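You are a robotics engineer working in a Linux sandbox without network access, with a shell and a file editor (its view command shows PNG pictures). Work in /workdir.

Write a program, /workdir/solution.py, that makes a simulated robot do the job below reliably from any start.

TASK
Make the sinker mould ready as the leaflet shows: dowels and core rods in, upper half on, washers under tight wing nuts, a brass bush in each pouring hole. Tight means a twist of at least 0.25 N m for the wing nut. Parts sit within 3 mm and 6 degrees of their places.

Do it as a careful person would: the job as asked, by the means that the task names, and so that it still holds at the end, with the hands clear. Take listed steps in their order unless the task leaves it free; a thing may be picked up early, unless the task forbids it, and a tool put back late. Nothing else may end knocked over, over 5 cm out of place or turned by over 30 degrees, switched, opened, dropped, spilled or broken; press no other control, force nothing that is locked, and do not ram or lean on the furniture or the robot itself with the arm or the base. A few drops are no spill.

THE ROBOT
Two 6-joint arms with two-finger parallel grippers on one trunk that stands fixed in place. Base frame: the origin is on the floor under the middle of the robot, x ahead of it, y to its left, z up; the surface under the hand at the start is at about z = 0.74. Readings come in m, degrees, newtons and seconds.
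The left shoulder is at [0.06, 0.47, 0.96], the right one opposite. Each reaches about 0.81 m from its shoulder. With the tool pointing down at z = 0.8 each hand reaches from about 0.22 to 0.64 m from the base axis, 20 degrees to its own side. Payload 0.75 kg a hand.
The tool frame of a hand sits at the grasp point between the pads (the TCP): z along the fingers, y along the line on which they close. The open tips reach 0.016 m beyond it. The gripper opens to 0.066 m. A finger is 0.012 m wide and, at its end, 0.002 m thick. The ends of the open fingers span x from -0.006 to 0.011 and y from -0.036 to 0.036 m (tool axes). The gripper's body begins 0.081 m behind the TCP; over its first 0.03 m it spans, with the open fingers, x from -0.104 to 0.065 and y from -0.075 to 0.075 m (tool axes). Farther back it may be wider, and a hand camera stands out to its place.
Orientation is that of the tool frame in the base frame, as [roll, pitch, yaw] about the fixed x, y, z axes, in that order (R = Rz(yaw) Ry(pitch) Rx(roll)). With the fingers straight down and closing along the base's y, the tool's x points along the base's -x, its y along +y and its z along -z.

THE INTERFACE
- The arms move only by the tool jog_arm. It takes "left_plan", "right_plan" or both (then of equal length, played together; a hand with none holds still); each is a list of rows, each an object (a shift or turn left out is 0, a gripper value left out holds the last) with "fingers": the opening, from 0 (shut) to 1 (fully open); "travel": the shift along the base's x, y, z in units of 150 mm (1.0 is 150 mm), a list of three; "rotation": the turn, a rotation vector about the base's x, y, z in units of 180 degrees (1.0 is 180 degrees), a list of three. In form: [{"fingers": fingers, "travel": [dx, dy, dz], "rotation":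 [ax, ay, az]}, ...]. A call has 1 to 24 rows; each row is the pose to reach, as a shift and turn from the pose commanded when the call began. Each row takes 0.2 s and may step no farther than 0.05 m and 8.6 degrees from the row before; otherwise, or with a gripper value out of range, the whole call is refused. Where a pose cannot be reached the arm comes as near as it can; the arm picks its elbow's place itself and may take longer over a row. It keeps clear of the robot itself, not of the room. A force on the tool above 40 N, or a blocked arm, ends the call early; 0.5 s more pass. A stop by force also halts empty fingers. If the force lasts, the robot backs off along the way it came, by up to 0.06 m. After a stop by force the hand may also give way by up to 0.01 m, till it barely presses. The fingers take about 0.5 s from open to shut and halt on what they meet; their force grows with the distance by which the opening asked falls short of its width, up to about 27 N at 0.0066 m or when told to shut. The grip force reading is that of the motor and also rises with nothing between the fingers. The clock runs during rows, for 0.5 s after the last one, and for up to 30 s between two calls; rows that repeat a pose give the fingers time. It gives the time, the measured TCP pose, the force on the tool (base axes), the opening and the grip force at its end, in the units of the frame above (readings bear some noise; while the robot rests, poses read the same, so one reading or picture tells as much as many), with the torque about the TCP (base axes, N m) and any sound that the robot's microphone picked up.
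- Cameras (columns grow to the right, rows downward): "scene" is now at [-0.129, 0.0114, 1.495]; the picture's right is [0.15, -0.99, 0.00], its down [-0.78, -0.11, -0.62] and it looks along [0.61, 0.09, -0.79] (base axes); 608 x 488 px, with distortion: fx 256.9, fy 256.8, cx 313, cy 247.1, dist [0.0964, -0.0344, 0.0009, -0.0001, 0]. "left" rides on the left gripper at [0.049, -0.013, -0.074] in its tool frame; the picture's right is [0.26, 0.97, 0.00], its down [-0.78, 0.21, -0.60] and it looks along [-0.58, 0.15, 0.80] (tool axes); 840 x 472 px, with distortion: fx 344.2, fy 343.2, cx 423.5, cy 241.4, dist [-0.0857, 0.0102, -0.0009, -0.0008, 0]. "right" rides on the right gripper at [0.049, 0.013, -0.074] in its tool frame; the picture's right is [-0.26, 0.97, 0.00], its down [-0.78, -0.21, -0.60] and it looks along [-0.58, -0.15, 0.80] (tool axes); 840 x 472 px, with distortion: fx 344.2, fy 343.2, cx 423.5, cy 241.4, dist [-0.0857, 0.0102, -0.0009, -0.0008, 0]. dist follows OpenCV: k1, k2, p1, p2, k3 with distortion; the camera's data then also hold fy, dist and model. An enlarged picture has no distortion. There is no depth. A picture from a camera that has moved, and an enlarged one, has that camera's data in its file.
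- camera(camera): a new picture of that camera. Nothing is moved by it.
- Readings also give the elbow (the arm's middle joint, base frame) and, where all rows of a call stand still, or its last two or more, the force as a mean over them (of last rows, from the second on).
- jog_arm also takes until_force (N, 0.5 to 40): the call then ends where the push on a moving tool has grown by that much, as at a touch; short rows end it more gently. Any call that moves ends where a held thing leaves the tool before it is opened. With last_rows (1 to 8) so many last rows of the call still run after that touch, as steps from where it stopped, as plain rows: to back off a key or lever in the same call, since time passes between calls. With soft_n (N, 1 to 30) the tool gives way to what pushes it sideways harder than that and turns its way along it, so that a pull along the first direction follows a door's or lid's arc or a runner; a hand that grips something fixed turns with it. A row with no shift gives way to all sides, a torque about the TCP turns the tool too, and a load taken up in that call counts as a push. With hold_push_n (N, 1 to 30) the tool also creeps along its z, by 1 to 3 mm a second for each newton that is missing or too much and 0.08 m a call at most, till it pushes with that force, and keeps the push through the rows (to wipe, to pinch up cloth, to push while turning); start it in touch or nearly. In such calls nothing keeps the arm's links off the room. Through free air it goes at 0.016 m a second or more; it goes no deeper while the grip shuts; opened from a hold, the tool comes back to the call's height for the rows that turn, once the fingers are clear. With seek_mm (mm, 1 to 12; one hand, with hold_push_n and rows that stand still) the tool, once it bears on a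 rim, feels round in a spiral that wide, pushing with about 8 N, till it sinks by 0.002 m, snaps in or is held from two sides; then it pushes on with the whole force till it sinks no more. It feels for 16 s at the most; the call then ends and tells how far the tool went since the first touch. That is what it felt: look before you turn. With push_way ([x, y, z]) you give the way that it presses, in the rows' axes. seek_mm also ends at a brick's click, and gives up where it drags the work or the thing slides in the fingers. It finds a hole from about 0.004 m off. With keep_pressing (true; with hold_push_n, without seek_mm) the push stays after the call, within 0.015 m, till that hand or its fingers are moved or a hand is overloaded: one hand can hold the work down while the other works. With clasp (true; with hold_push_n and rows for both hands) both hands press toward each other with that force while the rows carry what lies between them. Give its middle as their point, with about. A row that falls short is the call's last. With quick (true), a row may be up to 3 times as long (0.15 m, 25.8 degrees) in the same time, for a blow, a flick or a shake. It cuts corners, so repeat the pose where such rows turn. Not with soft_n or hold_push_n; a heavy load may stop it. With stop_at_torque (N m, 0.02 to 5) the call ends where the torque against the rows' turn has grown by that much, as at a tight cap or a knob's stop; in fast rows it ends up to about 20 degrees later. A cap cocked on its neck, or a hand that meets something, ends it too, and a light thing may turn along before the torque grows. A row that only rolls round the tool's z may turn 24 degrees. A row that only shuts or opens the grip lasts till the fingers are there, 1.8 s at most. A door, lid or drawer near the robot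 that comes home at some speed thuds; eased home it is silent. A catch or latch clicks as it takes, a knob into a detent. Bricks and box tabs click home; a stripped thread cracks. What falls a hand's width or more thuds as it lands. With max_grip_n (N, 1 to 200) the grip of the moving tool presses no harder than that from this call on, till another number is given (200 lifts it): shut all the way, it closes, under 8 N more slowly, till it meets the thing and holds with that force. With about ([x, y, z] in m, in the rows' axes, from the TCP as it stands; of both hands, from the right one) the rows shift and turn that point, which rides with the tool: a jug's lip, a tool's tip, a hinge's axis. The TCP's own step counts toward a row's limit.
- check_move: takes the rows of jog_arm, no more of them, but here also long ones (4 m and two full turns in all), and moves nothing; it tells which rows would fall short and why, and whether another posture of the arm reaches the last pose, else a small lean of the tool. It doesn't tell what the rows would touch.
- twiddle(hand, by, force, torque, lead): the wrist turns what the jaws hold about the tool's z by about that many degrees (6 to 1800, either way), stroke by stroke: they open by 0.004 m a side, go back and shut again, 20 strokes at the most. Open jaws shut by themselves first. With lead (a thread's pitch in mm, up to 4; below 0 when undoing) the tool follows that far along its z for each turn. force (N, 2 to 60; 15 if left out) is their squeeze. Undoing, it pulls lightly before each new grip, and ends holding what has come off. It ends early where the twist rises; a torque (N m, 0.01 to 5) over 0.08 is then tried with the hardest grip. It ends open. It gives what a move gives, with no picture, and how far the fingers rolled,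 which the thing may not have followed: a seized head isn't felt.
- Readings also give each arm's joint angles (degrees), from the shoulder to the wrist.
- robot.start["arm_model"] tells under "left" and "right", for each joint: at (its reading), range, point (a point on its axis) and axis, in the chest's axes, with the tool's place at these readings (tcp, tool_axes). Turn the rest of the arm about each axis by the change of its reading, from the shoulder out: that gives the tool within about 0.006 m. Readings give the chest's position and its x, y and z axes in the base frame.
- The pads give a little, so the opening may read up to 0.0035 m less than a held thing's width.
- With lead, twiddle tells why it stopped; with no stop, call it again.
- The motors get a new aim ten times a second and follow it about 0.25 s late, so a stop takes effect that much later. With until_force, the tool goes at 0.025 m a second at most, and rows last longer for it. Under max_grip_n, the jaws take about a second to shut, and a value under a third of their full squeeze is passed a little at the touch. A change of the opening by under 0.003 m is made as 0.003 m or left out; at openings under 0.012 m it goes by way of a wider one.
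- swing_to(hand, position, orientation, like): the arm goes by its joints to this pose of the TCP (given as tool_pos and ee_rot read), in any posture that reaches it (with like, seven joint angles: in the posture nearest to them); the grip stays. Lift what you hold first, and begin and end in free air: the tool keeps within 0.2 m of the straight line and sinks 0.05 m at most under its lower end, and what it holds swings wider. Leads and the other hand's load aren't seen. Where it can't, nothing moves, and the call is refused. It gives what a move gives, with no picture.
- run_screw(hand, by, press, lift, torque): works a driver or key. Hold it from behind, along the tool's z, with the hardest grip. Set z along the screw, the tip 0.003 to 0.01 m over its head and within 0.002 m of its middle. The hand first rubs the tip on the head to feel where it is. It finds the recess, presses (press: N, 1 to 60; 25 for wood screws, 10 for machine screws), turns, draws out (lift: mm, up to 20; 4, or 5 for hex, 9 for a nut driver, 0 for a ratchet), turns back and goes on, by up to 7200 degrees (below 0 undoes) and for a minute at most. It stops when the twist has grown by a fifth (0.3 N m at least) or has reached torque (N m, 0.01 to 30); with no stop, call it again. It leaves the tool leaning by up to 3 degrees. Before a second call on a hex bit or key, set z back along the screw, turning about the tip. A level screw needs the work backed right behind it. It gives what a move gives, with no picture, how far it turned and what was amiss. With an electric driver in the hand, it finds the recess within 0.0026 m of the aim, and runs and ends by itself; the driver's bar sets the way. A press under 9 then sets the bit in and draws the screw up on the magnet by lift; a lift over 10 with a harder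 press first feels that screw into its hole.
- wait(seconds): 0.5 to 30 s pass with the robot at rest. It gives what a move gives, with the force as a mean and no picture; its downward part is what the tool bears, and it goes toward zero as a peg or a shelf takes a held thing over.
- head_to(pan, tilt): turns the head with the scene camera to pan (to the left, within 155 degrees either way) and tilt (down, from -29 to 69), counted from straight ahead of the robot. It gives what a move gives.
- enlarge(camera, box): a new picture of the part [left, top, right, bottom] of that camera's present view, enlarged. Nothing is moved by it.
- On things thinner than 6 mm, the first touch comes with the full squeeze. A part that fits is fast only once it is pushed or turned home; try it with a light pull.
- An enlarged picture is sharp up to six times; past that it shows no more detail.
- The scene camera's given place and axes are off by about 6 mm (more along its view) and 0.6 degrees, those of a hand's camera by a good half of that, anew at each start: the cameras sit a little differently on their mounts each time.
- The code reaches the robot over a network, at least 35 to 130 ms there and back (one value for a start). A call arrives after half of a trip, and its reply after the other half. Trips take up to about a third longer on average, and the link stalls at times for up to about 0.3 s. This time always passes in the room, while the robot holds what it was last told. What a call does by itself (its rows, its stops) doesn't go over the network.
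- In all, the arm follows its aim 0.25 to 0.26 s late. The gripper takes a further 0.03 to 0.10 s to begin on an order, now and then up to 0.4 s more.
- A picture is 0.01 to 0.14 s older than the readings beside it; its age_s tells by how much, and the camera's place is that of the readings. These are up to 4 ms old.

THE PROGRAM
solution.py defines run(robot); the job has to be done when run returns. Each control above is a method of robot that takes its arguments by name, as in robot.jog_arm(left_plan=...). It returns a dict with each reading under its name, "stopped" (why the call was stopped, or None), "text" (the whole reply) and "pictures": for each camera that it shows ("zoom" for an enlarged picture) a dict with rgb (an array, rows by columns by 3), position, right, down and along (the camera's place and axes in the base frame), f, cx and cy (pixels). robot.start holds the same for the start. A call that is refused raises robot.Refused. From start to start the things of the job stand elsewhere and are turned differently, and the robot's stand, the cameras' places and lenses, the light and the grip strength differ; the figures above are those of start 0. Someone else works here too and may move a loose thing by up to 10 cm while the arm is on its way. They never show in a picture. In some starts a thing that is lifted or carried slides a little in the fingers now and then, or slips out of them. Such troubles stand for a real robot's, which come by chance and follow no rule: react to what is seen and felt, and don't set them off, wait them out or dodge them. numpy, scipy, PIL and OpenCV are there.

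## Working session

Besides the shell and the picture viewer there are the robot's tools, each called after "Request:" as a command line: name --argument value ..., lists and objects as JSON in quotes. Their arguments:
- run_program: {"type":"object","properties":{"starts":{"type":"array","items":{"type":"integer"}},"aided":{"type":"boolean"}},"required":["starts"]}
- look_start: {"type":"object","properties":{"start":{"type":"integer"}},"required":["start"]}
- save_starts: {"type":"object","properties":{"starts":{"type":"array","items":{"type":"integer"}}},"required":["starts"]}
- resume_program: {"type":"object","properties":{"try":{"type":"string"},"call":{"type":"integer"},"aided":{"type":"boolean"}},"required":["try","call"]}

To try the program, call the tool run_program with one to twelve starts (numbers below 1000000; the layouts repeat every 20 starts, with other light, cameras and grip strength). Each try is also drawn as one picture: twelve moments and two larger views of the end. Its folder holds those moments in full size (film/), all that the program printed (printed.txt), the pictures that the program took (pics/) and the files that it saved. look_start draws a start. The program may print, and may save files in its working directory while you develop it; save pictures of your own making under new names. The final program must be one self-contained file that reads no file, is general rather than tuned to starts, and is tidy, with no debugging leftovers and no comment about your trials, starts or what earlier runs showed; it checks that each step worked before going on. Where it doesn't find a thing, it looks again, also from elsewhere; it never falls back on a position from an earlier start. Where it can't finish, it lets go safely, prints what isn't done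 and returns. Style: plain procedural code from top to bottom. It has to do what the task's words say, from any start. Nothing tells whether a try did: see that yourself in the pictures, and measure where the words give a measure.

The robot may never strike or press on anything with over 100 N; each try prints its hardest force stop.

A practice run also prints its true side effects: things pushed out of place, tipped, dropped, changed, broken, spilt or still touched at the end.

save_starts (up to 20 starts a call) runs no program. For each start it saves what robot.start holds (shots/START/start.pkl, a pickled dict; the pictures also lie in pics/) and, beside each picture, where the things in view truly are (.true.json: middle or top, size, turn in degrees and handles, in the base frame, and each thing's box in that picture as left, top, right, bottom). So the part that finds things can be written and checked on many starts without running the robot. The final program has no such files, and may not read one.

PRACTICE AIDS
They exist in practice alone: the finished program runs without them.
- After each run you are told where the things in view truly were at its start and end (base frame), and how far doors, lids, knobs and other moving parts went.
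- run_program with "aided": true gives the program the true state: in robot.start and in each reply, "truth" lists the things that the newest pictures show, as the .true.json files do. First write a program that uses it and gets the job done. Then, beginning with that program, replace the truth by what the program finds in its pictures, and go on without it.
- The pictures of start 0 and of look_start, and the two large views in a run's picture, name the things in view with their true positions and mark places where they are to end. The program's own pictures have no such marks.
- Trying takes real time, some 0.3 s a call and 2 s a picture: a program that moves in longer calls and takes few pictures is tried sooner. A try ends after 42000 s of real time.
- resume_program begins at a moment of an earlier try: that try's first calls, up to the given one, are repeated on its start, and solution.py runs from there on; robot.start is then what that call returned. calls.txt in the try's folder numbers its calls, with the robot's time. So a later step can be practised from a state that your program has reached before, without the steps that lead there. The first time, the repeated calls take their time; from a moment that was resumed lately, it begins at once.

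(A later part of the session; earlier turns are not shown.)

```bash
cd /workdir; cat src/p7_move.py; cat src/p9_job.py
```

```text
# ---------------------------------------------------------------- moving

PARKED = {hand: pose([0.25, SHOULDER[hand][1], 1.05]) @ DOWN for hand in HANDS}


def take_reply(job, hand, reply):
    arm = job.arms[hand]
    note_readings(job, reply)
    if reply["stopped"] or "out of reach" in reply["text"]:
        arm.aim, arm.astray = arm.q, True
        raise Trouble(f"the {hand} arm stopped: {reply['stopped'] or 'out of reach'}")


def send(job, hand, aims, opening=None, **options):
    """Commands the joint angles in aims one after the other, slowly under a load."""
    arm = job.arms[hand]
    start, poses, longest = chain(hand, arm.aim)[0], [], (0.011, 0.04) if arm.load else (0.04, 0.146)
    for a, b in zip([arm.aim] + aims, aims):
        count = 1
        while True:
            path = [chain(hand, a + (b - a) * i / count)[0] for i in range(count + 1)]
            steps = np.array([gap(*pair) for pair in zip(path[1:], path)])
            excess = (np.linalg.norm(steps.reshape(-1, 2, 3), axis=2) / longest).max()
            if excess <= 1:
                break
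            count = int(count * excess) + 1
        poses += path[1:]
    grip = {}
    if opening is not None:
        arm.asked = min(opening, FULL_OPENING)
        grip["fingers"] = arm.asked / FULL_OPENING
    while poses:
        steps = [gap(T, start) for T in poses[:20]]
        rows = [dict(travel=list(d[:3] / 0.15), rotation=list(d[3:] / np.pi), **grip) for d in steps]
        take_reply(job, hand, job.robot.jog_arm(**{hand + "_plan": rows}, **options))
        start, poses = poses[len(steps) - 1], poses[20:]
    arm.aim = aims[-1]


def swing(job, hand, aim):
    """Commands joint angles directly, after which the commanded pose is known for sure."""
    arm, T = job.arms[hand], chain(hand, aim)[0]
    angles = Rotation.from_matrix(T[:3, :3]).as_euler("xyz", degrees=True)
    like = np.insert(aim / DEG * ([1] * 6 if hand == "right" else [-1, 1, 1, -1, 1, -1]), 2, 0)
    for _ in range(3):
        reply = job.robot.swing_to(hand=hand, position=list(T[:3, 3]), orientation=list(angles), like=list(like))
        if arm.held or "left the tool" not in (reply["stopped"] or ""):
            break
    take_reply(job, hand, reply)
    arm.aim, arm.astray = aim, False


def aim_for(arm, hand, q, last):
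    """The command under which the joints come from the readings last to rest at q, for all their sag and friction."""
    arm.way = np.where(np.abs(q - last) > 0.02 * DEG, np.sign(q - last), arm.way)
    return q + yielding(hand, q, arm.load) + arm.way * FRICTION_LAG


def follow(job, hand, path, rest=0, **options):
    """Goes through a list of joint readings; a joint that turns back has its slack taken up first."""
    arm = job.arms[hand]
    before = arm.way
    aims = [aim_for(arm, hand, path[0], arm.q)]
    if (arm.way != before)[1:3].any():
        aims.insert(0, arm.q + yielding(hand, arm.q, arm.load) + 0.7 * arm.way * FRICTION_LAG)
    aims += [aim_for(arm, hand, q, last) for q, last in zip(path[1:], path)]
    send(job, hand, aims + aims[-1:] * rest, **options)


def creep(job, hand, T, point=TIP):
    """Makes a short move that brings a point of the tool exactly to its place.

    The shoulder sticks too much for that, so it stays as it is and the tool leans a little instead;
    less so with the upper half, which jams on its dowels unless it is level.
    """
    arm, q = job.arms[hand], solve(job, hand, T)
    stay = arm.q[1] - q[1]
    if abs(stay) < (0.6 if arm.load else 2) * DEG:
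        tool, points, axes = chain(hand, q)
        effect = np.vstack([np.cross(axes, apply(tool, point) - points).T / 0.01, axes.T])
        q += np.insert(np.linalg.lstsq(np.delete(effect, 1, 1), -stay * effect[:, 1], rcond=None)[0], 1, stay)
        arm.way[1] = 0
    swing(job, hand, aim_for(arm, hand, q, arm.q))


def line_to(job, hand, T, pace):
    """The joint readings along the straight way to T, about pace apart."""
    start = tool_of(job, hand)
    d = gap(T, start)
    count = int(max(np.linalg.norm(d[:3]) / pace, np.linalg.norm(d[3:]) / (6 * DEG))) + 1
    return [readings_for(job, hand, nudge(start, d * i / count))[0] for i in range(1, count)] + [solve(job, hand, T)]


def glide(job, hand, T, pace=10 * MM, **options):
    follow(job, hand, line_to(job, hand, T, pace), **options)


def set_jaws(job, hand, opening):
    send(job, hand, [job.arms[hand].aim], opening)


def is_rolled(T):
    return abs(T[2, 1]) > 0.6


def lifted(job, hand, T, height):
    """T raised along the fingers' faces, and drawn toward the shoulder as far as the reach demands; a load shortens that."""
    most = LONGEST_REACH - 2 * MM
    if job.arms[hand].load:
        most = np.clip(readings_for(job, hand, T)[1] + 8 * MM, LADEN_REACH, most)
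    T = pose(height * (EZ if is_rolled(T) else unit(EZ - T[2, 1] * T[:3, 1]))) @ T
    excess = readings_for(job, hand, T)[1] - most
    return pose(max(excess, 0) * unit(SHOULDER[hand] - apply(T, -WRIST_TO_TCP * EZ))) @ T


def route_to(job, hand, q):
    """Joint readings that lead to q, over whatever stands in the way."""
    arm, heights = job.arms[hand], room_of(job).body
    points = np.vstack(hand_points(FULL_OPENING) + hand_points(0)[:1])
    if arm.held:
        points = np.vstack([points, apply(arm.held.T, FORMS[arm.held.kind].point[::5])])
    ends, routes = [tool_of(job, hand), tool_of(job, hand, q)], []
    for floor in TABLE + np.array([0, 0.07, 0.1, 0.13, 0.17, 0.22, 0.3]):
        rises = [max(0, floor - apply(T, points)[:, 2].min()) for T in ends]
        corners = [readings_for(job, hand, lifted(job, hand, T, rise))[0] for T, rise in zip(ends, rises)]
        corners = [arm.q] + [np.clip(corner, JOINT_LOW, JOINT_HIGH) for corner in corners] + [q]
        poses = np.array([tool_of(job, hand, a + (b - a) * share) for a, b, count in zip(corners, corners[1:], (4, 30, 4))
                          for share in np.linspace(0, 1, count)])
        space, wanted = headroom(heights, poses, points), 0.022
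        for T, there in zip(ends, space[[0, -1]]):
            away = np.linalg.norm((poses - T)[:, :2] @ np.array([[0.05, 0], [0, 0.05], [0, 0], [1, 1]]), axis=1).max(-1)
            wanted = np.minimum(wanted, there - 3 * MM + 0.5 * away)
        routes.append((min(0, (space - wanted).min(), plinth_room(poses).min() + 5 * MM), corners[1:]))
        if routes[-1][0] == 0:
            break
    return max(routes, key=lambda way: way[0])[1]


def regain(job, hand):
    """After a stop, lifts the hand and gives it a known command again."""
    arm = job.arms[hand]
    if arm.astray:
        arm.way = np.zeros(6)
        T = tool_of(job, hand)
        glide(job, hand, lifted(job, hand, T, np.clip(TABLE + 0.2 - T[2, 3], 0.001, 0.09)))
        swing(job, hand, aim_for(arm, hand, arm.q, arm.q))


def go(job, hand, q, opening=None):
    regain(job, hand)
    arm, path = job.arms[hand], []
    for corner in route_to(job, hand, q):
        if np.abs(corner - (path[-1] if path else arm.q)).max() > 0.3 * DEG:
            path.append(corner)
    arm.parked = False
    follow(job, hand, path or [q], rest=1, opening=opening)


def park(job, hand):
    if not job.arms[hand].parked:
        go(job, hand, joints_for(hand, PARKED[hand])[0])
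        job.arms[hand].parked = True


def travel(job, hand, T, opening=None):
    """Takes a hand to a pose in free air, with the other one out of the way."""
    q = solve(job, hand, T)
    park(job, HANDS[1 - HANDS.index(hand)])
    go(job, hand, q, opening)


# ---------------------------------------------------------------- knowing where everything is

GOOD_AGREEMENT = 0.75


def new_job(robot):
    job = Record(robot=robot, arms={}, things=[], front=0.22, clutter=np.full(MAP_SIZE, TABLE, np.float32),
                 dice=np.random.default_rng(0), strokes=0, drawn_to=np.zeros(3))
    for kind in FITTINGS[:3] + tuple(kind for kind, count in PARTS.items() for _ in range(count)):
        first = FIRST_THING + 6 * len(job.things)
        job.things.append(Record(kind=kind, slot=slice(first, first + 6), T=None, hand=None, seat=None, stud=None, tries=0))
    job.base = job.things[0]
    for hand in HANDS:
        read = read_pose(robot.start, hand)
        job.arms[hand] = Record(read=read, mount=inverse(read) @ camera_pose(robot.start["pictures"][hand]),
                                aim=joints_for(hand, read)[0], held=None, load=0, asked=FULL_OPENING, astray=True, parked=False)
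    forget(job)
    note_readings(job, robot.start)
    return job


def forget(job):
    """Goes back to what is known without any picture, but for the rough places of the large things."""
    job.error, job.P = np.zeros(FIRST_THING), np.zeros((job.things[-1].slot.stop,) * 2)
    job.green, job.hints, job.mistakes, job.calibrated = {}, [], [], False
    job.P[SCENE, SCENE] = doubt(6, 0.55)
    for hand in HANDS:
        job.P[ZEROS[hand], ZEROS[hand]] = np.diag(np.array([0.8, 0.4, 0.4, 2.6, 2.6, 2.6]) * DEG) ** 2
        job.P[STAND[hand], STAND[hand]] = doubt(np.array([9, 3, 2]), np.array([0.3, 0.4, 0.05]))
        job.P[LOCAL[hand], LOCAL[hand]] = LOCAL_DOUBT
        job.P[MOUNT[hand], MOUNT[hand]] = doubt(np.array([3, 3.2, 4.5]), 0.3)
    for thing in job.things:
        thing.sure = thing.surveyed = False
        if thing.T is not None and thing.kind in LARGE:
            shake(job, thing, 5, 1)
        else:
            thing.T = None
    carry_along(job)


def survey(job):
    """With the hands out of the way, checks each thing's place in the scene camera's view and looks for the missing."""
    for hand in HANDS:
        park(job, hand)
    view = job.scene = scene_view(job)
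    for thing in known(job, *LARGE):
        if not follow_up(job, view, thing, (1, 0.4), (5, 2.5)):
            lose(job, thing)
    for thing in loose(job):
        found = thing.stud is None and sight(job, view, thing)
        if found and not found.good:
            lose(job, thing)
    job.front = front_edge(job, view)
    discover(job, view)
    chart_clutter(job, view)
    for thing in known(job):
        thing.surveyed = True


def study_fingers(job, views):
    """Learns where a hand's camera sits from its dark fingers, which stand out best in the brightest of its views."""
    brightest = {name: np.max([getattr(view, name) for view in views], 0) for name in ("smooth", "level")}
    view = Record(**{**vars(views[-1]), **brightest})
    for finger in fingers_of(job, view.camera):
        sight(job, view, finger)


def study_all(job, views):
    """Learns from a hand's first views, trying other orders of them if they don't come to agree."""
    def memory():
        return job.error.copy(), job.P.copy(), [thing.T for thing in job.things]

    def recall(error, P, places):
        job.error, job.P = error.copy(), P.copy()
        for thing, T in zip(job.things, places):
            thing.T = T

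    before, outcomes = memory(), []
    order = sorted(views, key=lambda view: -sum(weight ** 0.5 for _, weight in large_in(job, view)))
    for first in range(len(views)):
        recall(*before)
        fits = [found for view in order[first:] + order[:first] for found in study(job, view, rough=True)]
        large_in(job, views[-1])
        outcomes.append((sum(found.weight * found.support for found in fits) / sum([found.weight for found in fits], 1), memory()))
        if outcomes[-1][0] > GOOD_AGREEMENT:
            break
    recall(*max(outcomes, key=lambda outcome: outcome[0])[1])


def calibrate(job):
    """Shows each hand's camera the bench from several sides, which tells how the arm differs from its readings."""
    for hand, side in zip(HANDS, (1, -1)):
        arm, views, mounts = job.arms[hand], [], []
        for x, y, yaw, lean in ((0.36, 0.13, -140, 0), (0.4, 0.1, -70, -20), (0.42, 0.3, -20, -30),
                                (0.42, 0.35, 50, 15), (0.4, 0.2, 100, 0)):
            travel(job, hand, pose([x, side * y, TABLE + 0.16]) @ spin(2, side * yaw * DEG) @ spin(1, lean * DEG) @ DOWN)
            views.append(hand_view(job, hand))
            mounts.append(gap(inverse(arm.read) @ views[-1].read, arm.mount))
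        arm.mount = nudge(arm.mount, np.mean(mounts, 0))
        study_fingers(job, views)
        study_all(job, views)
    job.calibrated = True
    chart_clutter(job, job.scene)


def view_from_above(job, point, distance=0.075, anew=False):
    """Takes a hand over a point and gives its view, if one gets there."""
    hand, T = pose_over(job, point, distance, FULL_OPENING, anew)
    if hand is None:
        return None
    travel(job, hand, T, FULL_OPENING)
    return look(job, hand)


def inspect(job, thing):
    """Takes a close look at a part, from two sides if need be; one that is not there counts as missing."""
    for anew in (False, True):
        view = view_from_above(job, thing.T[:3, 3], anew=anew)
        if view and (follow_up(job, view, thing, (1, 1), (5, 4)) if thing.kind == "upper" else
                     thing.kind == "nut" and is_on_stud(job, view, thing) or identify(job, view, thing)):
            thing.sure = True
            break
    else:
        job.mistakes.append((thing.kind, thing.T[:3, 3]))
        thing.T, thing.surveyed = None, False
    if view:
        discover(job, view)


def inspect_all(job):
    """Inspects each part that has not had a close look since it moved, and the places where missing ones last were."""
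    last = SHOULDER["right"]
    for _ in range(50):
        things = [thing for thing in loose(job) if not thing.sure and thing.stud is None]
        if things:
            thing = min(things, key=lambda thing: np.linalg.norm(thing.T[:3, 3] - last))
            last = thing.T[:3, 3]
            inspect(job, thing)
        elif job.hints:
            kind, T = job.hints.pop()
            T[2, 3] = floor_under(job, lambda _: T[:3, 3]) + 0.01
            taken = any(np.linalg.norm((thing.T - T)[:2, 3]) < 0.01 for thing in loose(job, kind))
            if kind in PARTS and missing(job, kind) and not taken:
                believe(job, missing(job, kind)[0], T, doubt(5, 5))


def search_bench(job, kind):
    """Goes over the bench with the hands' cameras until nothing of a kind is missing."""
    job.mistakes = []
    for x, way in ((job.front + 0.08, 1), (job.front + 0.22, -1)):
        for y in np.arange(-0.52, 0.53, 0.13) * way:
            view = missing(job, kind) and view_from_above(job, np.array([x, y, TABLE + 0.02]), 0.11, anew=True)
            if view:
                discover(job, view)
                inspect_all(job)


def take_stock(job):
    survey(job)
    if not job.calibrated:
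        calibrate(job)
    for thing in job.things[:3]:
        if thing.T is None:
            search_bench(job, thing.kind)
    if job.base.T is None:
        raise Trouble("the mould is not found")
    inspect_all(job)


# ---------------------------------------------------------------- the job

# How often a part is picked up, the base is drawn, and a trouble may follow another with no part seated between them.
MOST_TRIES, MOST_STROKES, MOST_IDLE = 14, 12, 12


def free_seats(job, kind):
    taken = [thing.seat for thing in job.things if thing.kind == kind and thing.seat is not None]
    return [seat for seat in SEATS[kind] if all(np.linalg.norm(gap(seat, other)[:3]) > 0.01 for other in taken)]


def move_part(job, things, seats, barred=0):
    """Takes one of some parts a step toward one of the seats, or to a parking place; tells whether any has a grip."""
    kind = things[0].kind
    route = plan_route(job, kind, [job.base.T @ seat for seat in seats], barred)
    move = min((best_move(job, thing, route) for thing in things), key=lambda move: move.cost - 20 * lies_on_mould(job, move.thing))
    if move.cost == np.inf:
        return False
    thing, hand = move.thing, pick_up(job, move, route)
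    index, turned = best_place(job, hand, route)
    if index >= len(seats):
        set_down(job, hand, route, index, turned)
    elif kind == "nut":
        start_nut(job, hand, seats[index])
    else:
        insert(job, hand, seats[index] @ turned)
        believe_on_base(job, thing, seats[index] @ turned, SEAT_PLAY[kind])
        let_go(job, hand)
        for _ in range(3):
            if kind == "upper" and sticks(job, thing):
                bear_on(job, thing, np.array([np.sign(thing.T[2, 0]) * 84, -6, 8]) * MM, 12)
        if not note_seat(job, thing, seats):
            raise Trouble(f"the {kind} does not sit right")
    return True


def make_room(job, things):
    """Helps with parts that can't be taken to a free seat: frees another seat, or takes a neighbour or a part aside."""
    def distance(other):
        return min(np.linalg.norm((other.T - thing.T)[:2, 3]) for thing in things) - FORMS[other.kind].radius

    kind = things[0].kind
    seats = free_seats(job, kind)
    for other in known(job, kind) if kind in ("dowel", "rod", "bush") else ():
        seat = other.seat
        if seat is not None and other.tries < MOST_TRIES:
            other.seat = None
            route = plan_route(job, kind, [job.base.T @ seat])
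            if any(best_move(job, thing, route).cost < np.inf for thing in things) and move_part(job, [other], seats):
                return
            other.seat = seat
    barred = sum(np.linalg.norm(MAP_POINTS - thing.T[:2, 3], axis=-1) < 0.08 for thing in things).astype(np.float32)
    for other in sorted((other for other in loose(job) if other not in things), key=distance):
        if distance(other) < 0.015 and other.stud is None and move_part(job, [other], [], barred):
            return
    slide_aside(job, min(things, key=lambda thing: thing.tries))


def search_seats(job, kind):
    """Looks whether a part that is missing is in a seat after all."""
    for seat in free_seats(job, kind):
        for thing in missing(job, kind)[:1]:
            view = view_from_above(job, (job.base.T @ seat)[:3, 3], anew=True)
            believe_on_base(job, thing, seat, SEAT_PLAY[kind])
            if view and (is_on_stud(job, view, thing) if kind == "nut" else follow_up(job, view, thing, (0.3, 1), (1, 3))):
                thing.sure = True
            else:
                thing.T = None


def search_mould(job, kind):
    """Looks for a missing part all over the mould."""
    for x, y in product((-0.1, -0.035, 0.035, 0.1), (-0.03, 0.025)):
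        if not loose(job, kind):
            job.hints.append((kind, job.base.T @ pose([x, y, 0])))
            inspect_all(job)


def fit_kind(job, kind):
    """Takes all parts of a kind to their seats."""
    while free_seats(job, kind):
        inspect_all(job)
        for search_there in (search_seats, search_mould, search_bench):
            if not loose(job, kind):
                search_there(job, kind)
        if kind != "nut" and any(note_seat(job, thing, free_seats(job, kind)) for thing in loose(job, kind)):
            continue
        things = [thing for thing in loose(job, kind) if thing.tries < MOST_TRIES]
        started = [thing for thing in things if thing.stud is not None]
        if not things:
            raise Trouble(f"no {kind} is to be had")
        if started:
            run_down(job, started[0])
        elif not move_part(job, things, free_seats(job, kind)):
            make_room(job, things)


def bring_mould_near(job):
    """Draws the base to where the hands can work on it, after taking the parts on its way aside."""
    before = job.strokes
    while job.strokes < MOST_STROKES and np.linalg.norm(job.base.T[:3, 3] - job.drawn_to) > 0.02:
        strokes = plan_drags(job)
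        if not strokes:
            job.drawn_to = job.base.T[:3, 3]
            break
        swept = swept_cells(strokes)
        in_way = [thing for thing in loose(job) if swept.ravel()[cells_of(apply(thing.T, FORMS[thing.kind].point))].any()]
        if not any(move_part(job, [thing], [], cv2.dilate(swept, disc(10))) for thing in in_way if not thing.tries):
            job.strokes += 1
            drag(job, strokes[0])
        inspect_all(job)
    if job.strokes > before:
        take_stock(job)


def check_seated(job, kind):
    """Looks whether the seated parts of a kind still sit right; one that does not is loose again."""
    view = None
    for thing in sorted(known(job, kind), key=lambda thing: thing.seat[0, 3]):
        seat = min(SEATS[kind], key=lambda seat: np.linalg.norm(gap(seat, thing.seat)[:3]))
        local = seat @ spin(2, yaw_of(inverse(seat) @ thing.seat))
        for tries in range(view is None, 3):
            view = view_from_above(job, (job.base.T @ seat)[:3, 3], anew=tries > 1) if tries else view
            believe_on_base(job, thing, local, SEAT_PLAY[kind])
            thing.sure = not view or bool(follow_up(job, view, thing, (0.3, 1), (3, 10)))
            if note_seat(job, thing, [seat]):
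                break
        else:
            thing.sure = False
            raise Trouble(f"a {kind} has left its seat")


def free_hand(job, hand):
    """After a trouble, lifts a hand clear and has it set down what it still holds."""
    arm = job.arms[hand]
    if arm.held and not is_gripping(arm):
        lose(job, arm.held)
        arm.held, arm.load = None, 0
    if not arm.held and is_gripping(arm):
        set_jaws(job, hand, arm.opening + 6 * MM)
    arm.astray |= not arm.parked
    regain(job, hand)
    if arm.held:
        find_held(job, hand, look(job, hand))
        try:
            route = plan_route(job, arm.held.kind, [])
            place = best_place(job, hand, route)
        except Trouble:
            route = plan_route(job, arm.held.kind, [], tilts=[pose(R=place_of(job, arm.held)[:3, :3])])
            place = best_place(job, hand, route)
        set_down(job, hand, route, *place)


def do_job(job):
    take_stock(job)
    bring_mould_near(job)
    for kind in PARTS:
        if kind == "upper" and any(not lies_on_mould(job, upper) for upper in loose(job, kind)):
            check_seated(job, "dowel")
            check_seated(job, "rod")
        fit_kind(job, kind)
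    check_seated(job, "bush")


def clear_hands(job):
    for _ in range(4):
        try:
            for hand in HANDS:
                free_hand(job, hand)
            for hand in HANDS:
                park(job, hand)
            return
        except (Trouble, job.robot.Refused) as trouble:
            print(trouble)


def run(robot):
    job = new_job(robot)
    robot.head_to(pan=0, tilt=52)
    most_left, idle = np.inf, 0
    while idle < MOST_IDLE:
        try:
            do_job(job)
            break
        except (Trouble, robot.Refused) as trouble:
            print(trouble)
        left = sum(len(free_seats(job, kind)) for kind in PARTS)
        most_left, idle = min(left, most_left), 0 if left < most_left else idle + 1
        clear_hands(job)
        if idle % 4 == 3 and not any(arm.held for arm in job.arms.values()):
            forget(job)
    clear_hands(job)
    undone = [f"{len(free_seats(job, kind))} {kind}" for kind in PARTS if free_seats(job, kind)]
    print("Not in place: " + ", ".join(undone) if undone else "The mould is ready.")
```

```bash
cd /workdir; cat src/p8_handle.py
```

```text
# ---------------------------------------------------------------- picking up and putting down

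UPPER_MASS = 0.5
# How far above its seat a part first meets the mould, and the points of the part that meet it (millimetres).
ENTRY = dict(dowel=15, rod=3.5, upper=28, washer=12, nut=8, bush=7.6)
LEADS = dict(dowel=[(0, 0, -15)], rod=[(0, 0, -10), (0, 0, 37)], upper=[(x, 0, -8) for x in STUD_X],
             washer=[(0, 0, -2)], nut=[(0, 0, -10)], bush=[(0, 0, -11)])
# How far over its seat a part is let go at most, and how far down it is taken if not all the way (millimetres).
RELEASE_HEIGHT = dict(dowel=5, rod=4, upper=5, washer=9.5, nut=14, bush=4.5)
DEEP_ENOUGH = dict(washer=8.5, nut=5)
# How far a part that has been let into its seat may be from it.
SEAT_PLAY = {kind: doubt(np.array([0.4, 1.2 if kind == "rod" else 0.4, 2.5]), 0.5) for kind in PARTS}
# The wrist's strokes on a wing nut: the fingers go some way before they meet the wings.
WING_PLAY = 43 * DEG
STROKE, STROKE_END = np.pi + WING_PLAY, 160 * DEG
ROUND_HUB, CLEAR_OF_WINGS = 22 * MM, 58 * MM
# The torque (N m) to which a nut is tightened; it leaves a margin for the friction in the wrist.
TIGHT = 0.5
# The force (N) from which on a pull can't be the friction in the arm's joints.
PULL_FELT = 6.5


def opening_for(room, T, width):
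    """The widest opening for which the finger tips have room at T."""
    spaces = np.array([tip_room(room.tips, T[None], width, play)[0] for play in PLAYS])
    return width + PLAYS[np.argmax(spaces > min(spaces.max(), 0) - MM)]


def grip_pose(job, move):
    """The tool's pose for a move's grip, with the finger tips just clear of the ground, and the opening to come with."""
    room, T = room_of(job, move.thing), move.thing.T @ move.turn @ move.grip.T
    opening = opening_for(room, T, move.grip.width)
    space = tip_room(room.plain.ravel(), T[None], move.grip.width, opening - move.grip.width)[0]
    return lifted(job, move.hand, T, np.clip(0.7 * MM - space, 0, LEEWAY)), opening


def come_down(job, hand, T, point):
    """Lowers a point of the tool the last centimetre, making up for what the first steps missed."""
    extra = np.zeros(3)
    for height in (11, 7, 3, 0, 0, 0):
        goal = lifted(job, hand, T, height * MM)
        creep(job, hand, pose(extra) @ goal, point)
        off = apply(tool_of(job, hand), point) - apply(goal, point)
        if not height and off[2] < 0.6 * MM:
            break
        extra -= off * ([0.4, 0.4, 0] if height else [0, 0, 0.8])


def is_gripping(arm):
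    return arm.opening > arm.asked + 0.7 * MM


def check_loose(job, hand, thing):
    """Looks at a thing before it is touched; a part that fits poorly where it was is made out anew."""
    view = look(job, hand, thing)
    if not follow_up(job, view, thing, (0.7, 1.5), (3, 6)) and (thing.kind in LARGE or not identify(job, view, thing)):
        thing.sure = False
        raise Trouble(f"the {thing.kind} is not where it was")
    if thing.kind == "nut":
        settle(job, thing)


def find_held(job, hand, view):
    """Tells whether a view shows how the held part sits in the hand."""
    thing = job.arms[hand].held
    if not is_gripping(job.arms[hand]):
        raise Trouble(f"the {thing.kind} has slipped out of the hand")
    return bool(follow_up(job, view, thing, (0.4, 1.5), (2.5, 9)))


def still_serves(job, move):
    """Looks at a part from the hand's present place and tells whether the move to take it still stands."""
    before = grip_pose(job, move)[0]
    check_loose(job, move.hand, move.thing)
    moved = gap(grip_pose(job, move)[0], before)
    costs = grip_costs(job, room_of(job, move.thing), [move.thing.T], move.turn[None], [move.grip])[0]
    return np.linalg.norm(moved / np.repeat([0.02, 0.4], 3)) < 1 and costs[0, HANDS.index(move.hand), 0] < move.effort + 2


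def come_near(job, move):
    """Takes a hand to just over the part of a move; tells whether two looks on the way bear the move out."""
    T, opening = grip_pose(job, move)
    travel(job, move.hand, lifted(job, move.hand, T, 0.05), opening)
    if not still_serves(job, move):
        return False
    glide(job, move.hand, lifted(job, move.hand, grip_pose(job, move)[0], 0.016), rest=1)
    if still_serves(job, move):
        return True
    glide(job, move.hand, lifted(job, move.hand, tool_of(job, move.hand), 0.03))
    return False


def pick_up(job, move, route):
    """Takes a part and tells in which hand; the move is chosen anew if a closer look speaks against it."""
    thing = move.thing
    thing.tries += 1
    for _ in range(4):
        if come_near(job, move):
            break
        move = best_move(job, thing, route)
        if move.cost == np.inf:
            raise Trouble(f"no grip for the {thing.kind}")
    else:
        raise Trouble(f"no steady grip for the {thing.kind}")
    hand, arm = move.hand, job.arms[move.hand]
    T, opening = grip_pose(job, move)
    set_jaws(job, hand, opening)
    come_down(job, hand, T, TIP)
    set_jaws(job, hand, 0)
    thing.sure = thing.surveyed = False
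    for board in known(job, *BOARDS):
        if np.linalg.norm((board.T - T)[:2, 3]) < 0.18:
            shake(job, board, 0.3, 0.1)
    if not (is_gripping(arm) and -4.5 * MM < arm.opening - move.grip.width < 3 * MM):
        set_jaws(job, hand, opening)
        raise Trouble(f"the fingers missed the {thing.kind}")
    meant = inverse(move.grip.T)
    held = nudge(meant, gap(inverse(tool_of(job, hand)) @ thing.T @ move.turn, meant) * [1, 0, 1, 0, 1, 0])
    believe(job, thing, held, doubt(0.8, 8 if thing.kind == "nut" else 2.5), hand)
    arm.held, arm.grip, arm.load = thing, move.grip, UPPER_MASS * (thing.kind == "upper")
    glide(job, hand, lifted(job, hand, T, 0.045), 7 * MM, rest=1)
    find_held(job, hand, look(job, hand))
    return hand


def let_go(job, hand):
    """Opens the hand and draws it up; the part has been entered where it should come to rest, and is looked for there."""
    arm = job.arms[hand]
    thing, T = arm.held, tool_of(job, hand)
    arm.held, arm.load = None, 0
    if thing.kind == "upper":
        follow(job, hand, [arm.q])
    set_jaws(job, hand, opening_for(room_of(job, thing), T, arm.grip.width))
    if is_rolled(T):
        T = pose(T[:3, 2] * [-0.026, -0.026, -0.002]) @ T
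        glide(job, hand, T, 7 * MM, rest=1)
    glide(job, hand, lifted(job, hand, T, 0.04), 7 * MM, rest=1)
    thing.sure = bool(follow_up(job, look(job, hand, thing), thing, (0.3, 1), (3, 10)))


def set_down(job, hand, route, index, turned):
    """Lets a held part go at a place of its route, from which it falls into that place's rest."""
    thing, goal, rest = job.arms[hand].held, route.places[index] @ turned, route.rests[index] @ turned
    travel(job, hand, lifted(job, hand, goal @ inverse(thing.T), 0.04))
    glide(job, hand, lifted(job, hand, goal @ inverse(thing.T), 0.018), rest=1)
    height = -0.5 * MM if find_held(job, hand, look(job, hand)) else 3 * MM
    come_down(job, hand, raised(goal, height) @ inverse(thing.T), thing.T[:3, 3])
    rest = nudge(rest, np.r_[gap(place_of(job, thing), goal)[:2], 0, 0, 0, 0])
    believe(job, thing, rest, doubt(0.8, 2), sway=np.diag([1, 1, 0, 0, 0, 1]) @ tool_sway(job, hand, rest[:3, 3]))
    let_go(job, hand)


def misfit(job, thing, seat):
    """How far each leading point of a part is from where it belongs."""
    leads = np.array(LEADS[thing.kind]) * MM
    return apply(place_of(job, thing), leads) - apply(job.base.T @ seat, leads)


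def over_seat(job, thing, seat, height):
    """The tool's pose that holds a part some millimetres over a seat; a nut keeps the heading that it has."""
    goal = raised(job.base.T @ seat, height * MM)
    if thing.kind == "nut":
        goal = goal @ spin(2, yaw_of(inverse(goal) @ place_of(job, thing)))
    return goal @ inverse(thing.T)


def hold_over(job, hand, seat, height):
    thing = job.arms[hand].held
    creep(job, hand, over_seat(job, thing, seat, height), apply(thing.T, np.mean(LEADS[thing.kind], 0) * MM))


def check_both(job, hand):
    """Finds the mould and, as it tells, the held part in one picture.

    The upper half hides the mould from the hand's own camera, so there the scene camera helps out.
    """
    thing, view = job.arms[hand].held, look(job, hand, job.base)
    seen = find_held(job, hand, view)
    if thing.kind == "upper":
        view = glance(job, job.base.T[:3, 3] + 0.04 * EZ)
    if not follow_up(job, view, job.base, (0.3, 0.1), (2.5, 1.5)):
        raise Trouble("the mould is not where it was")
    if thing.kind == "upper":
        sight(job, view, thing)
    return seen


def line_up(job, hand, seat, extra):
    """Brings a held part just over where it enters a seat; extra gathers what the aim has to lead by."""
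    thing, seen = job.arms[hand].held, False
    height = ENTRY[thing.kind] + 2.5
    for tries in range(8):
        for more in (6, 3, 0):
            hold_over(job, hand, pose(extra) @ seat, height + more)
        seen = seen or check_both(job, hand)
        if not seen and tries > 1:
            raise Trouble(f"the {thing.kind} is not seen in the hand")
        off = misfit(job, thing, seat) @ job.base.T[:3, :3] - height * MM * EZ
        if seen and np.linalg.norm(off[:, :2], axis=1).max() < (0.4 + 0.07 * tries) * MM:
            break
        extra -= off.mean(0) * (0.6 if tries else 0.3)


def height_over(job, thing, seat):
    """How many millimetres a part's highest leading point is over where it belongs."""
    return misfit(job, thing, seat)[:, 2].max() / MM


def lower(job, hand, aim, seat):
    """Lowers a held part step by step until it is in its seat or stays behind."""
    thing = job.arms[hand].held
    wanted = ENTRY[thing.kind] - 1
    for step in range(10):
        hold_over(job, hand, aim, wanted)
        height = misfit(job, thing, seat)[:, 2].mean() / MM
        if height < DEEP_ENOUGH.get(thing.kind, 0.8) or height > wanted + 4.5:
            break
        wanted = max(wanted - (3 if step < 2 else 5), min(wanted - 3, -1))


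def feel_in(job, hand):
    """Lets a held part that bears on a rim feel round for its hole and sink into it."""
    arm = job.arms[hand]
    note_readings(job, job.robot.jog_arm(**{hand + "_plan": [{}, {}]}, hold_push_n=6, seek_mm=3, push_way=[0, 0, -1]))
    arm.way = np.zeros(6)
    swing(job, hand, aim_for(arm, hand, arm.q, arm.q))
    check_both(job, hand)


def insert(job, hand, seat):
    """Lowers a held part into its seat, with a new aim each time that it does not find its way in."""
    def is_in():
        return height_over(job, thing, seat) < RELEASE_HEIGHT[thing.kind]

    thing, extra = job.arms[hand].held, np.zeros(3)
    entry = ENTRY[thing.kind]
    travel(job, hand, lifted(job, hand, job.base.T @ seat @ inverse(thing.T), (entry + 25) * MM))
    check_both(job, hand)
    glide(job, hand, over_seat(job, thing, seat, entry + 6), 6 * MM)
    for tries in range(6):
        aim = pose(np.r_[job.dice.normal(size=2), 0] * 0.1 * tries * MM) @ seat
        line_up(job, hand, aim, extra)
        lower(job, hand, pose(extra) @ aim, seat)
        for _ in range(dict(upper=3, dowel=1, bush=1, washer=tries // 2).get(thing.kind, 0)):
            if not is_in():
                feel_in(job, hand)
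        if is_in():
            return
    raise Trouble(f"the {thing.kind} does not go in")


def note_seat(job, thing, seats):
    """Enters a part as seated if it is seen in one of some seats, and tells so; a rod in its groove can't be high."""
    local = inverse(job.base.T) @ thing.T
    leeway = np.array([1.5, 2.8, 5] if thing.kind == "rod" else [2.5, 2.5, 2.5]) * MM
    for seat in seats if thing.sure else ():
        askew = np.linalg.norm(gap(local, seat)[3:]) if thing.kind == "upper" else angle_between(local[:3, 2], seat[:3, 2])
        if np.linalg.norm(gap(local, seat)[:3] / leeway) < 1 and askew < (1 if thing.kind == "upper" else 5) * DEG:
            thing.seat = local
            job.base.kind = "mould" if thing.kind == "upper" else job.base.kind
            carry_along(job)
    return thing.seat is not None


def sticks(job, upper):
    """Whether the upper half is over its seat, but higher at one end."""
    off = misfit(job, upper, SEATS["upper"][0])
    return upper.sure and np.abs(off[:, :2]).max() < 3 * MM and 2.5 * MM < off[:, 2].max() and off[:, 2].min() < 10 * MM


def bear_on(job, thing, point, force, shift=0 * EZ):
    """Presses with shut fingers on a point of a thing, leads it along a shift if one is given, and looks at it again."""
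    hand, T = pose_over(job, apply(thing.T, point), TIP[2], 0)
    if hand is None:
        raise Trouble(f"no finger gets at the {thing.kind}")
    arm = job.arms[hand]
    travel(job, hand, lifted(job, hand, T, 0.04), FULL_OPENING)
    check_loose(job, hand, thing)
    set_jaws(job, hand, 0)
    T = pose(apply(thing.T, point), T[:3, :3]) @ pose(-TIP)
    glide(job, hand, lifted(job, hand, T, 0.016), rest=1)
    come_down(job, hand, T, TIP)
    push = yielding(hand, arm.q, 0, -force * EZ) - yielding(hand, arm.q, 0)
    path = [arm.q] * 3 + line_to(job, hand, pose(shift - 3 * MM * EZ) @ T, 4 * MM)
    aims = [aim_for(arm, hand, q, last) + min(1, i / 3) * push for i, (q, last) in enumerate(zip(path[1:], path), 1)]
    send(job, hand, aims + aims[-1:] * 2)
    thing.T, thing.surveyed = pose(shift) @ thing.T, False
    glide(job, hand, lifted(job, hand, tool_of(job, hand), 0.045), rest=1)
    set_jaws(job, hand, FULL_OPENING)
    thing.sure = bool(follow_up(job, look(job, hand, thing), thing, (0.3, 0.5), (3, 3))) and not shift.any()


def slide_aside(job, thing):
    """Slides a part under a finger tip to where there is more room."""
    solid = FORMS[thing.kind].solids[0]
    up = thing.T[2, :3]
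    thing.tries += 1
    bear_on(job, thing, solid["middle"] + up * ((solid["corners"] - solid["middle"]) @ up).max(), 2, best_slide(job, thing))


# ---------------------------------------------------------------- the wing nuts

def find_on_stud(job, view, nut, seat, vague):
    """Tells whether a view shows a nut on a stud, about as it is believed to be or else turned any way."""
    def try_at(yaw, play, least):
        spread = doubt(np.array([0.2, 0.2, play]), np.array([0.3, 0.3, 9]))
        believe_on_base(job, nut, seat @ pose(np.clip(local[2, 3], 0, 8 * MM) * EZ) @ spin(2, yaw), spread)
        return sight(job, view, nut, least=least) or Record(support=0, good=False)

    local = inverse(job.base.T @ seat) @ nut.T
    if not vague and try_at(yaw_of(local), 0.6, 0.6).good:
        return True
    return try_at(max(np.arange(0, 180, 18) * DEG, key=lambda yaw: try_at(yaw, 3, 1).support), 3, 0.5).good


def is_on_stud(job, view, nut):
    """Tells whether a nut that is believed to lie near a stud is on it, and enters it so."""
    before = nut.T
    for seat in SEATS["nut"] if job.base.kind == "mould" else ():
        if np.linalg.norm((job.base.T @ seat - before)[:2, 3]) < 0.03:
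            nut.T = raised(job.base.T @ seat, 5 * MM)
            if find_on_stud(job, view, nut, seat, vague=True):
                nut.stud = seat
                return True
            believe(job, nut, before, doubt(5, 5))
    return False


def on_stud(job, hand, nut, vague=False):
    """Looks at a nut on its stud and gives its height over the seat."""
    view = look(job, hand, job.base)
    if not follow_up(job, view, job.base, (0.2, 0.1), (2.5, 1.5)):
        raise Trouble("the mould is not where it was")
    if not find_on_stud(job, view, nut, nut.stud, vague):
        nut.stud = None
        lose(job, nut)
        raise Trouble("the nut is not on its stud")
    return nut.T[2, 3] - (job.base.T @ nut.stud)[2, 3]


def over_stud(job, nut, height):
    """The tool's pose on the stud's axis and square to the wings, with the tips at a height over the nut's seat."""
    return job.base.T @ nut.stud @ spin(2, yaw_of(inverse(job.base.T) @ nut.T)) @ pose(height * EZ) @ DOWN @ pose(-TIP * EZ)


def wound_back(job, hand, T):
    """T turned by half turns so that the wrist has a whole stroke ahead of it."""
    roll, first = readings_for(job, hand, T)[0][5], STROKE_END - STROKE - 20 * DEG
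    return T @ spin(2, (roll - first) % np.pi + first - roll)


def straddle(job, hand, nut):
    """Sets the open hand round the nut, ready for a stroke."""
    arm = job.arms[hand]
    for _ in range(4):
        T = wound_back(job, hand, over_stud(job, nut, -4 * MM))
        roll = readings_for(job, hand, T)[0][5]
        if abs(roll - arm.q[5]) > 15 * DEG:
            swing(job, hand, np.r_[arm.aim[:5], roll])
        off = apply(tool_of(job, hand), TIP * EZ) - apply(T, TIP * EZ)
        if np.linalg.norm(off * [1, 1, 0.5]) < 1.5 * MM:
            break
        creep(job, hand, T, TIP * EZ)


def twist(job, hand):
    """Rolls the wrist clockwise to the end of its stroke; tells whether it met a resistance before."""
    arm = job.arms[hand]
    for _ in range(6):
        axis, angles = chain(hand, arm.aim)[0][:3, 2], np.arange(8 * DEG, min(STROKE_END + 4 * DEG - arm.aim[5], 3), 8 * DEG)
        if not len(angles):
            break
        rows = [dict(rotation=list(axis * angle / np.pi)) for angle in angles]
        reply = job.robot.jog_arm(**{hand + "_plan": rows}, stop_at_torque=0.3)
        stopped = reply["stopped"] or ""
        if "torque" in stopped or "left the tool" in stopped:
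            note_readings(job, reply)
            swing(job, hand, np.r_[arm.aim[:5], arm.q[5]])
            if "torque" in stopped:
                return True
        else:
            take_reply(job, hand, reply)
            arm.aim = arm.aim + angles[-1] * np.eye(6)[5]
    return False


def tighten(job, hand):
    """Presses on the wings until the wrist steadily bears the torque that is wanted; tells whether it came to that."""
    arm, torques = job.arms[hand], [0]
    while len(torques) < 16 and arm.q[5] < JOINT_HIGH[5] - 4 * DEG and min(torques[-2:]) < TIGHT:
        swing(job, hand, np.r_[arm.aim[:5], arm.q[5] + 4 * DEG])
        torques.append(arm.torque)
    swing(job, hand, np.r_[arm.aim[:5], arm.q[5] - 3 * DEG])
    return min(torques[-2:]) >= TIGHT


def has_caught(job, hand):
    """Tells by a light pull whether the thread holds the nut."""
    T = tool_of(job, hand)
    for height in (3, 6):
        creep(job, hand, raised(T, height * MM))
        if job.arms[hand].force[2] < -PULL_FELT:
            return True
    return False


def start_nut(job, hand, seat):
    """Sets a held nut on its stud, gives it its first turn and lets go."""
    arm = job.arms[hand]
    nut = arm.held
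    for _ in range(4):
        roll = readings_for(job, hand, job.base.T @ seat @ inverse(nut.T))[0][5]
        insert(job, hand, seat @ spin(2, roll + STROKE_END))
        twist(job, hand)
        if has_caught(job, hand):
            break
        glide(job, hand, lifted(job, hand, tool_of(job, hand), 0.02), rest=1)
    else:
        raise Trouble("the nut does not catch")
    local = seat @ pose(7 * MM * EZ) @ spin(2, yaw_of(inverse(job.base.T) @ place_of(job, nut)))
    believe_on_base(job, nut, local, doubt(1, 1))
    arm.held, nut.stud = None, seat
    set_jaws(job, hand, CLEAR_OF_WINGS)
    creep(job, hand, tool_of(job, hand))


def run_down(job, nut):
    """Turns a started nut down by its wings between loose fingers, and tightens it."""
    above = over_stud(job, nut, 0.025)
    hand = min(HANDS, key=lambda hand: strain(job, hand, np.array([wound_back(job, hand, above)]))[0] + job.arms[hand].parked)
    if np.linalg.norm((tool_of(job, hand) - above)[:3, 3]) > 0.04:
        travel(job, hand, wound_back(job, hand, above), CLEAR_OF_WINGS)
    heights = [on_stud(job, hand, nut, vague=True)]
    while len(heights) < 28 and (len(heights) < 9 or heights[-1] < max(heights[-7:]) - MM):
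        straddle(job, hand, nut)
        heights.append(on_stud(job, hand, nut))
        straddle(job, hand, nut)
        set_jaws(job, hand, ROUND_HUB)
        tight = twist(job, hand) and tighten(job, hand)
        nut.T = pose(nut.T[:3, 3]) @ spin(2, yaw_of(tool_of(job, hand)) + WING_PLAY)
        set_jaws(job, hand, CLEAR_OF_WINGS)
        if tight:
            glide(job, hand, lifted(job, hand, tool_of(job, hand), 0.03), rest=1)
            on_stud(job, hand, nut)
            nut.sure = True
            if note_seat(job, nut, [nut.stud]):
                return
            break
    raise Trouble("the nut does not go down")


# ---------------------------------------------------------------- drawing the base

def compliance(hand, q):
    T, points, axes = chain(hand, q)
    J = np.cross(axes, T[:3, 3] - points).T
    return J / STIFFNESS @ J.T


def draw_along(job, stroke):
    """Eases the weight of the gripped base and leads it along a stroke, pulling as hard as it takes."""
    hand, arm = stroke.hand, job.arms[stroke.hand]
    first, end = tool_of(job, hand), np.array([stroke.end * DRAG_X, BLOCK_Y * MM, 0])
    goal, lift = on_base(stroke.states[-1], *end[:2]), -3 if abs(first[2, 1]) > 0.1 else 3
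    pull = 4 * unit(goal - apply(job.base.T, end)[:2])
    for _ in range(len(stroke.states) + 8):
        T = tool_of(job, hand)
        step = goal - apply(T, TIP)[:2]
        if np.linalg.norm(step) < 6 * MM or arm.opening < 0.045:
            break
        step *= min(1, 0.012 / np.linalg.norm(step))
        wanted = pose(np.r_[apply(T, TIP)[:2] + step, apply(first, TIP)[2]]) @ spin(2, yaw_of(T @ inverse(first)))
        q, reach = readings_for(job, hand, wanted @ pose(R=first[:3, :3]) @ pose(-TIP))
        if reach > LONGEST_REACH:
            break
        aim = q + yielding(hand, q, 0, np.r_[pull, lift]) + np.sign(q - arm.q) * FRICTION_LAG * [1, 1, 1, 0, 0, 0]
        send(job, hand, [(aim + arm.aim) / 2, aim, aim])
        short = step - (apply(tool_of(job, hand), TIP) - apply(T, TIP))[:2]
        pull = pull + 0.8 * np.linalg.solve(compliance(hand, q)[:2, :2], short)
        pull *= min(1, 28 / np.linalg.norm(pull))
    for _ in range(2):
        send(job, hand, [arm.q + yielding(hand, arm.q, 0)] * 2)


def drag(job, stroke):
    """Takes the base by one end, draws it along a stroke and finds it again."""
    hand, base = stroke.hand, job.base
    travel(job, hand, lifted(job, hand, base.T @ stroke.grip, 0.06), FULL_OPENING)
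    check_loose(job, hand, base)
    glide(job, hand, lifted(job, hand, base.T @ stroke.grip, 0.025), rest=1)
    glide(job, hand, base.T @ stroke.grip, 6 * MM, rest=1)
    set_jaws(job, hand, 0)
    held = inverse(tool_of(job, hand)) @ base.T
    try:
        draw_along(job, stroke)
    except Trouble as trouble:
        print(trouble)
    T = tool_of(job, hand)
    believe(job, base, pose([*(T @ held)[:2, 3], TABLE]) @ spin(2, yaw_of(T @ held)), doubt(0.01, 0.01))
    for board in known(job, *BOARDS):
        shake(job, board, 1, 0.3)
    set_jaws(job, hand, FULL_OPENING)
    glide(job, hand, lifted(job, hand, T, 0.07), rest=1)
    if not follow_up(job, look(job, hand, base), base, (7, 3.5), (14, 7)):
        raise Trouble("the base is not where it was drawn")
```

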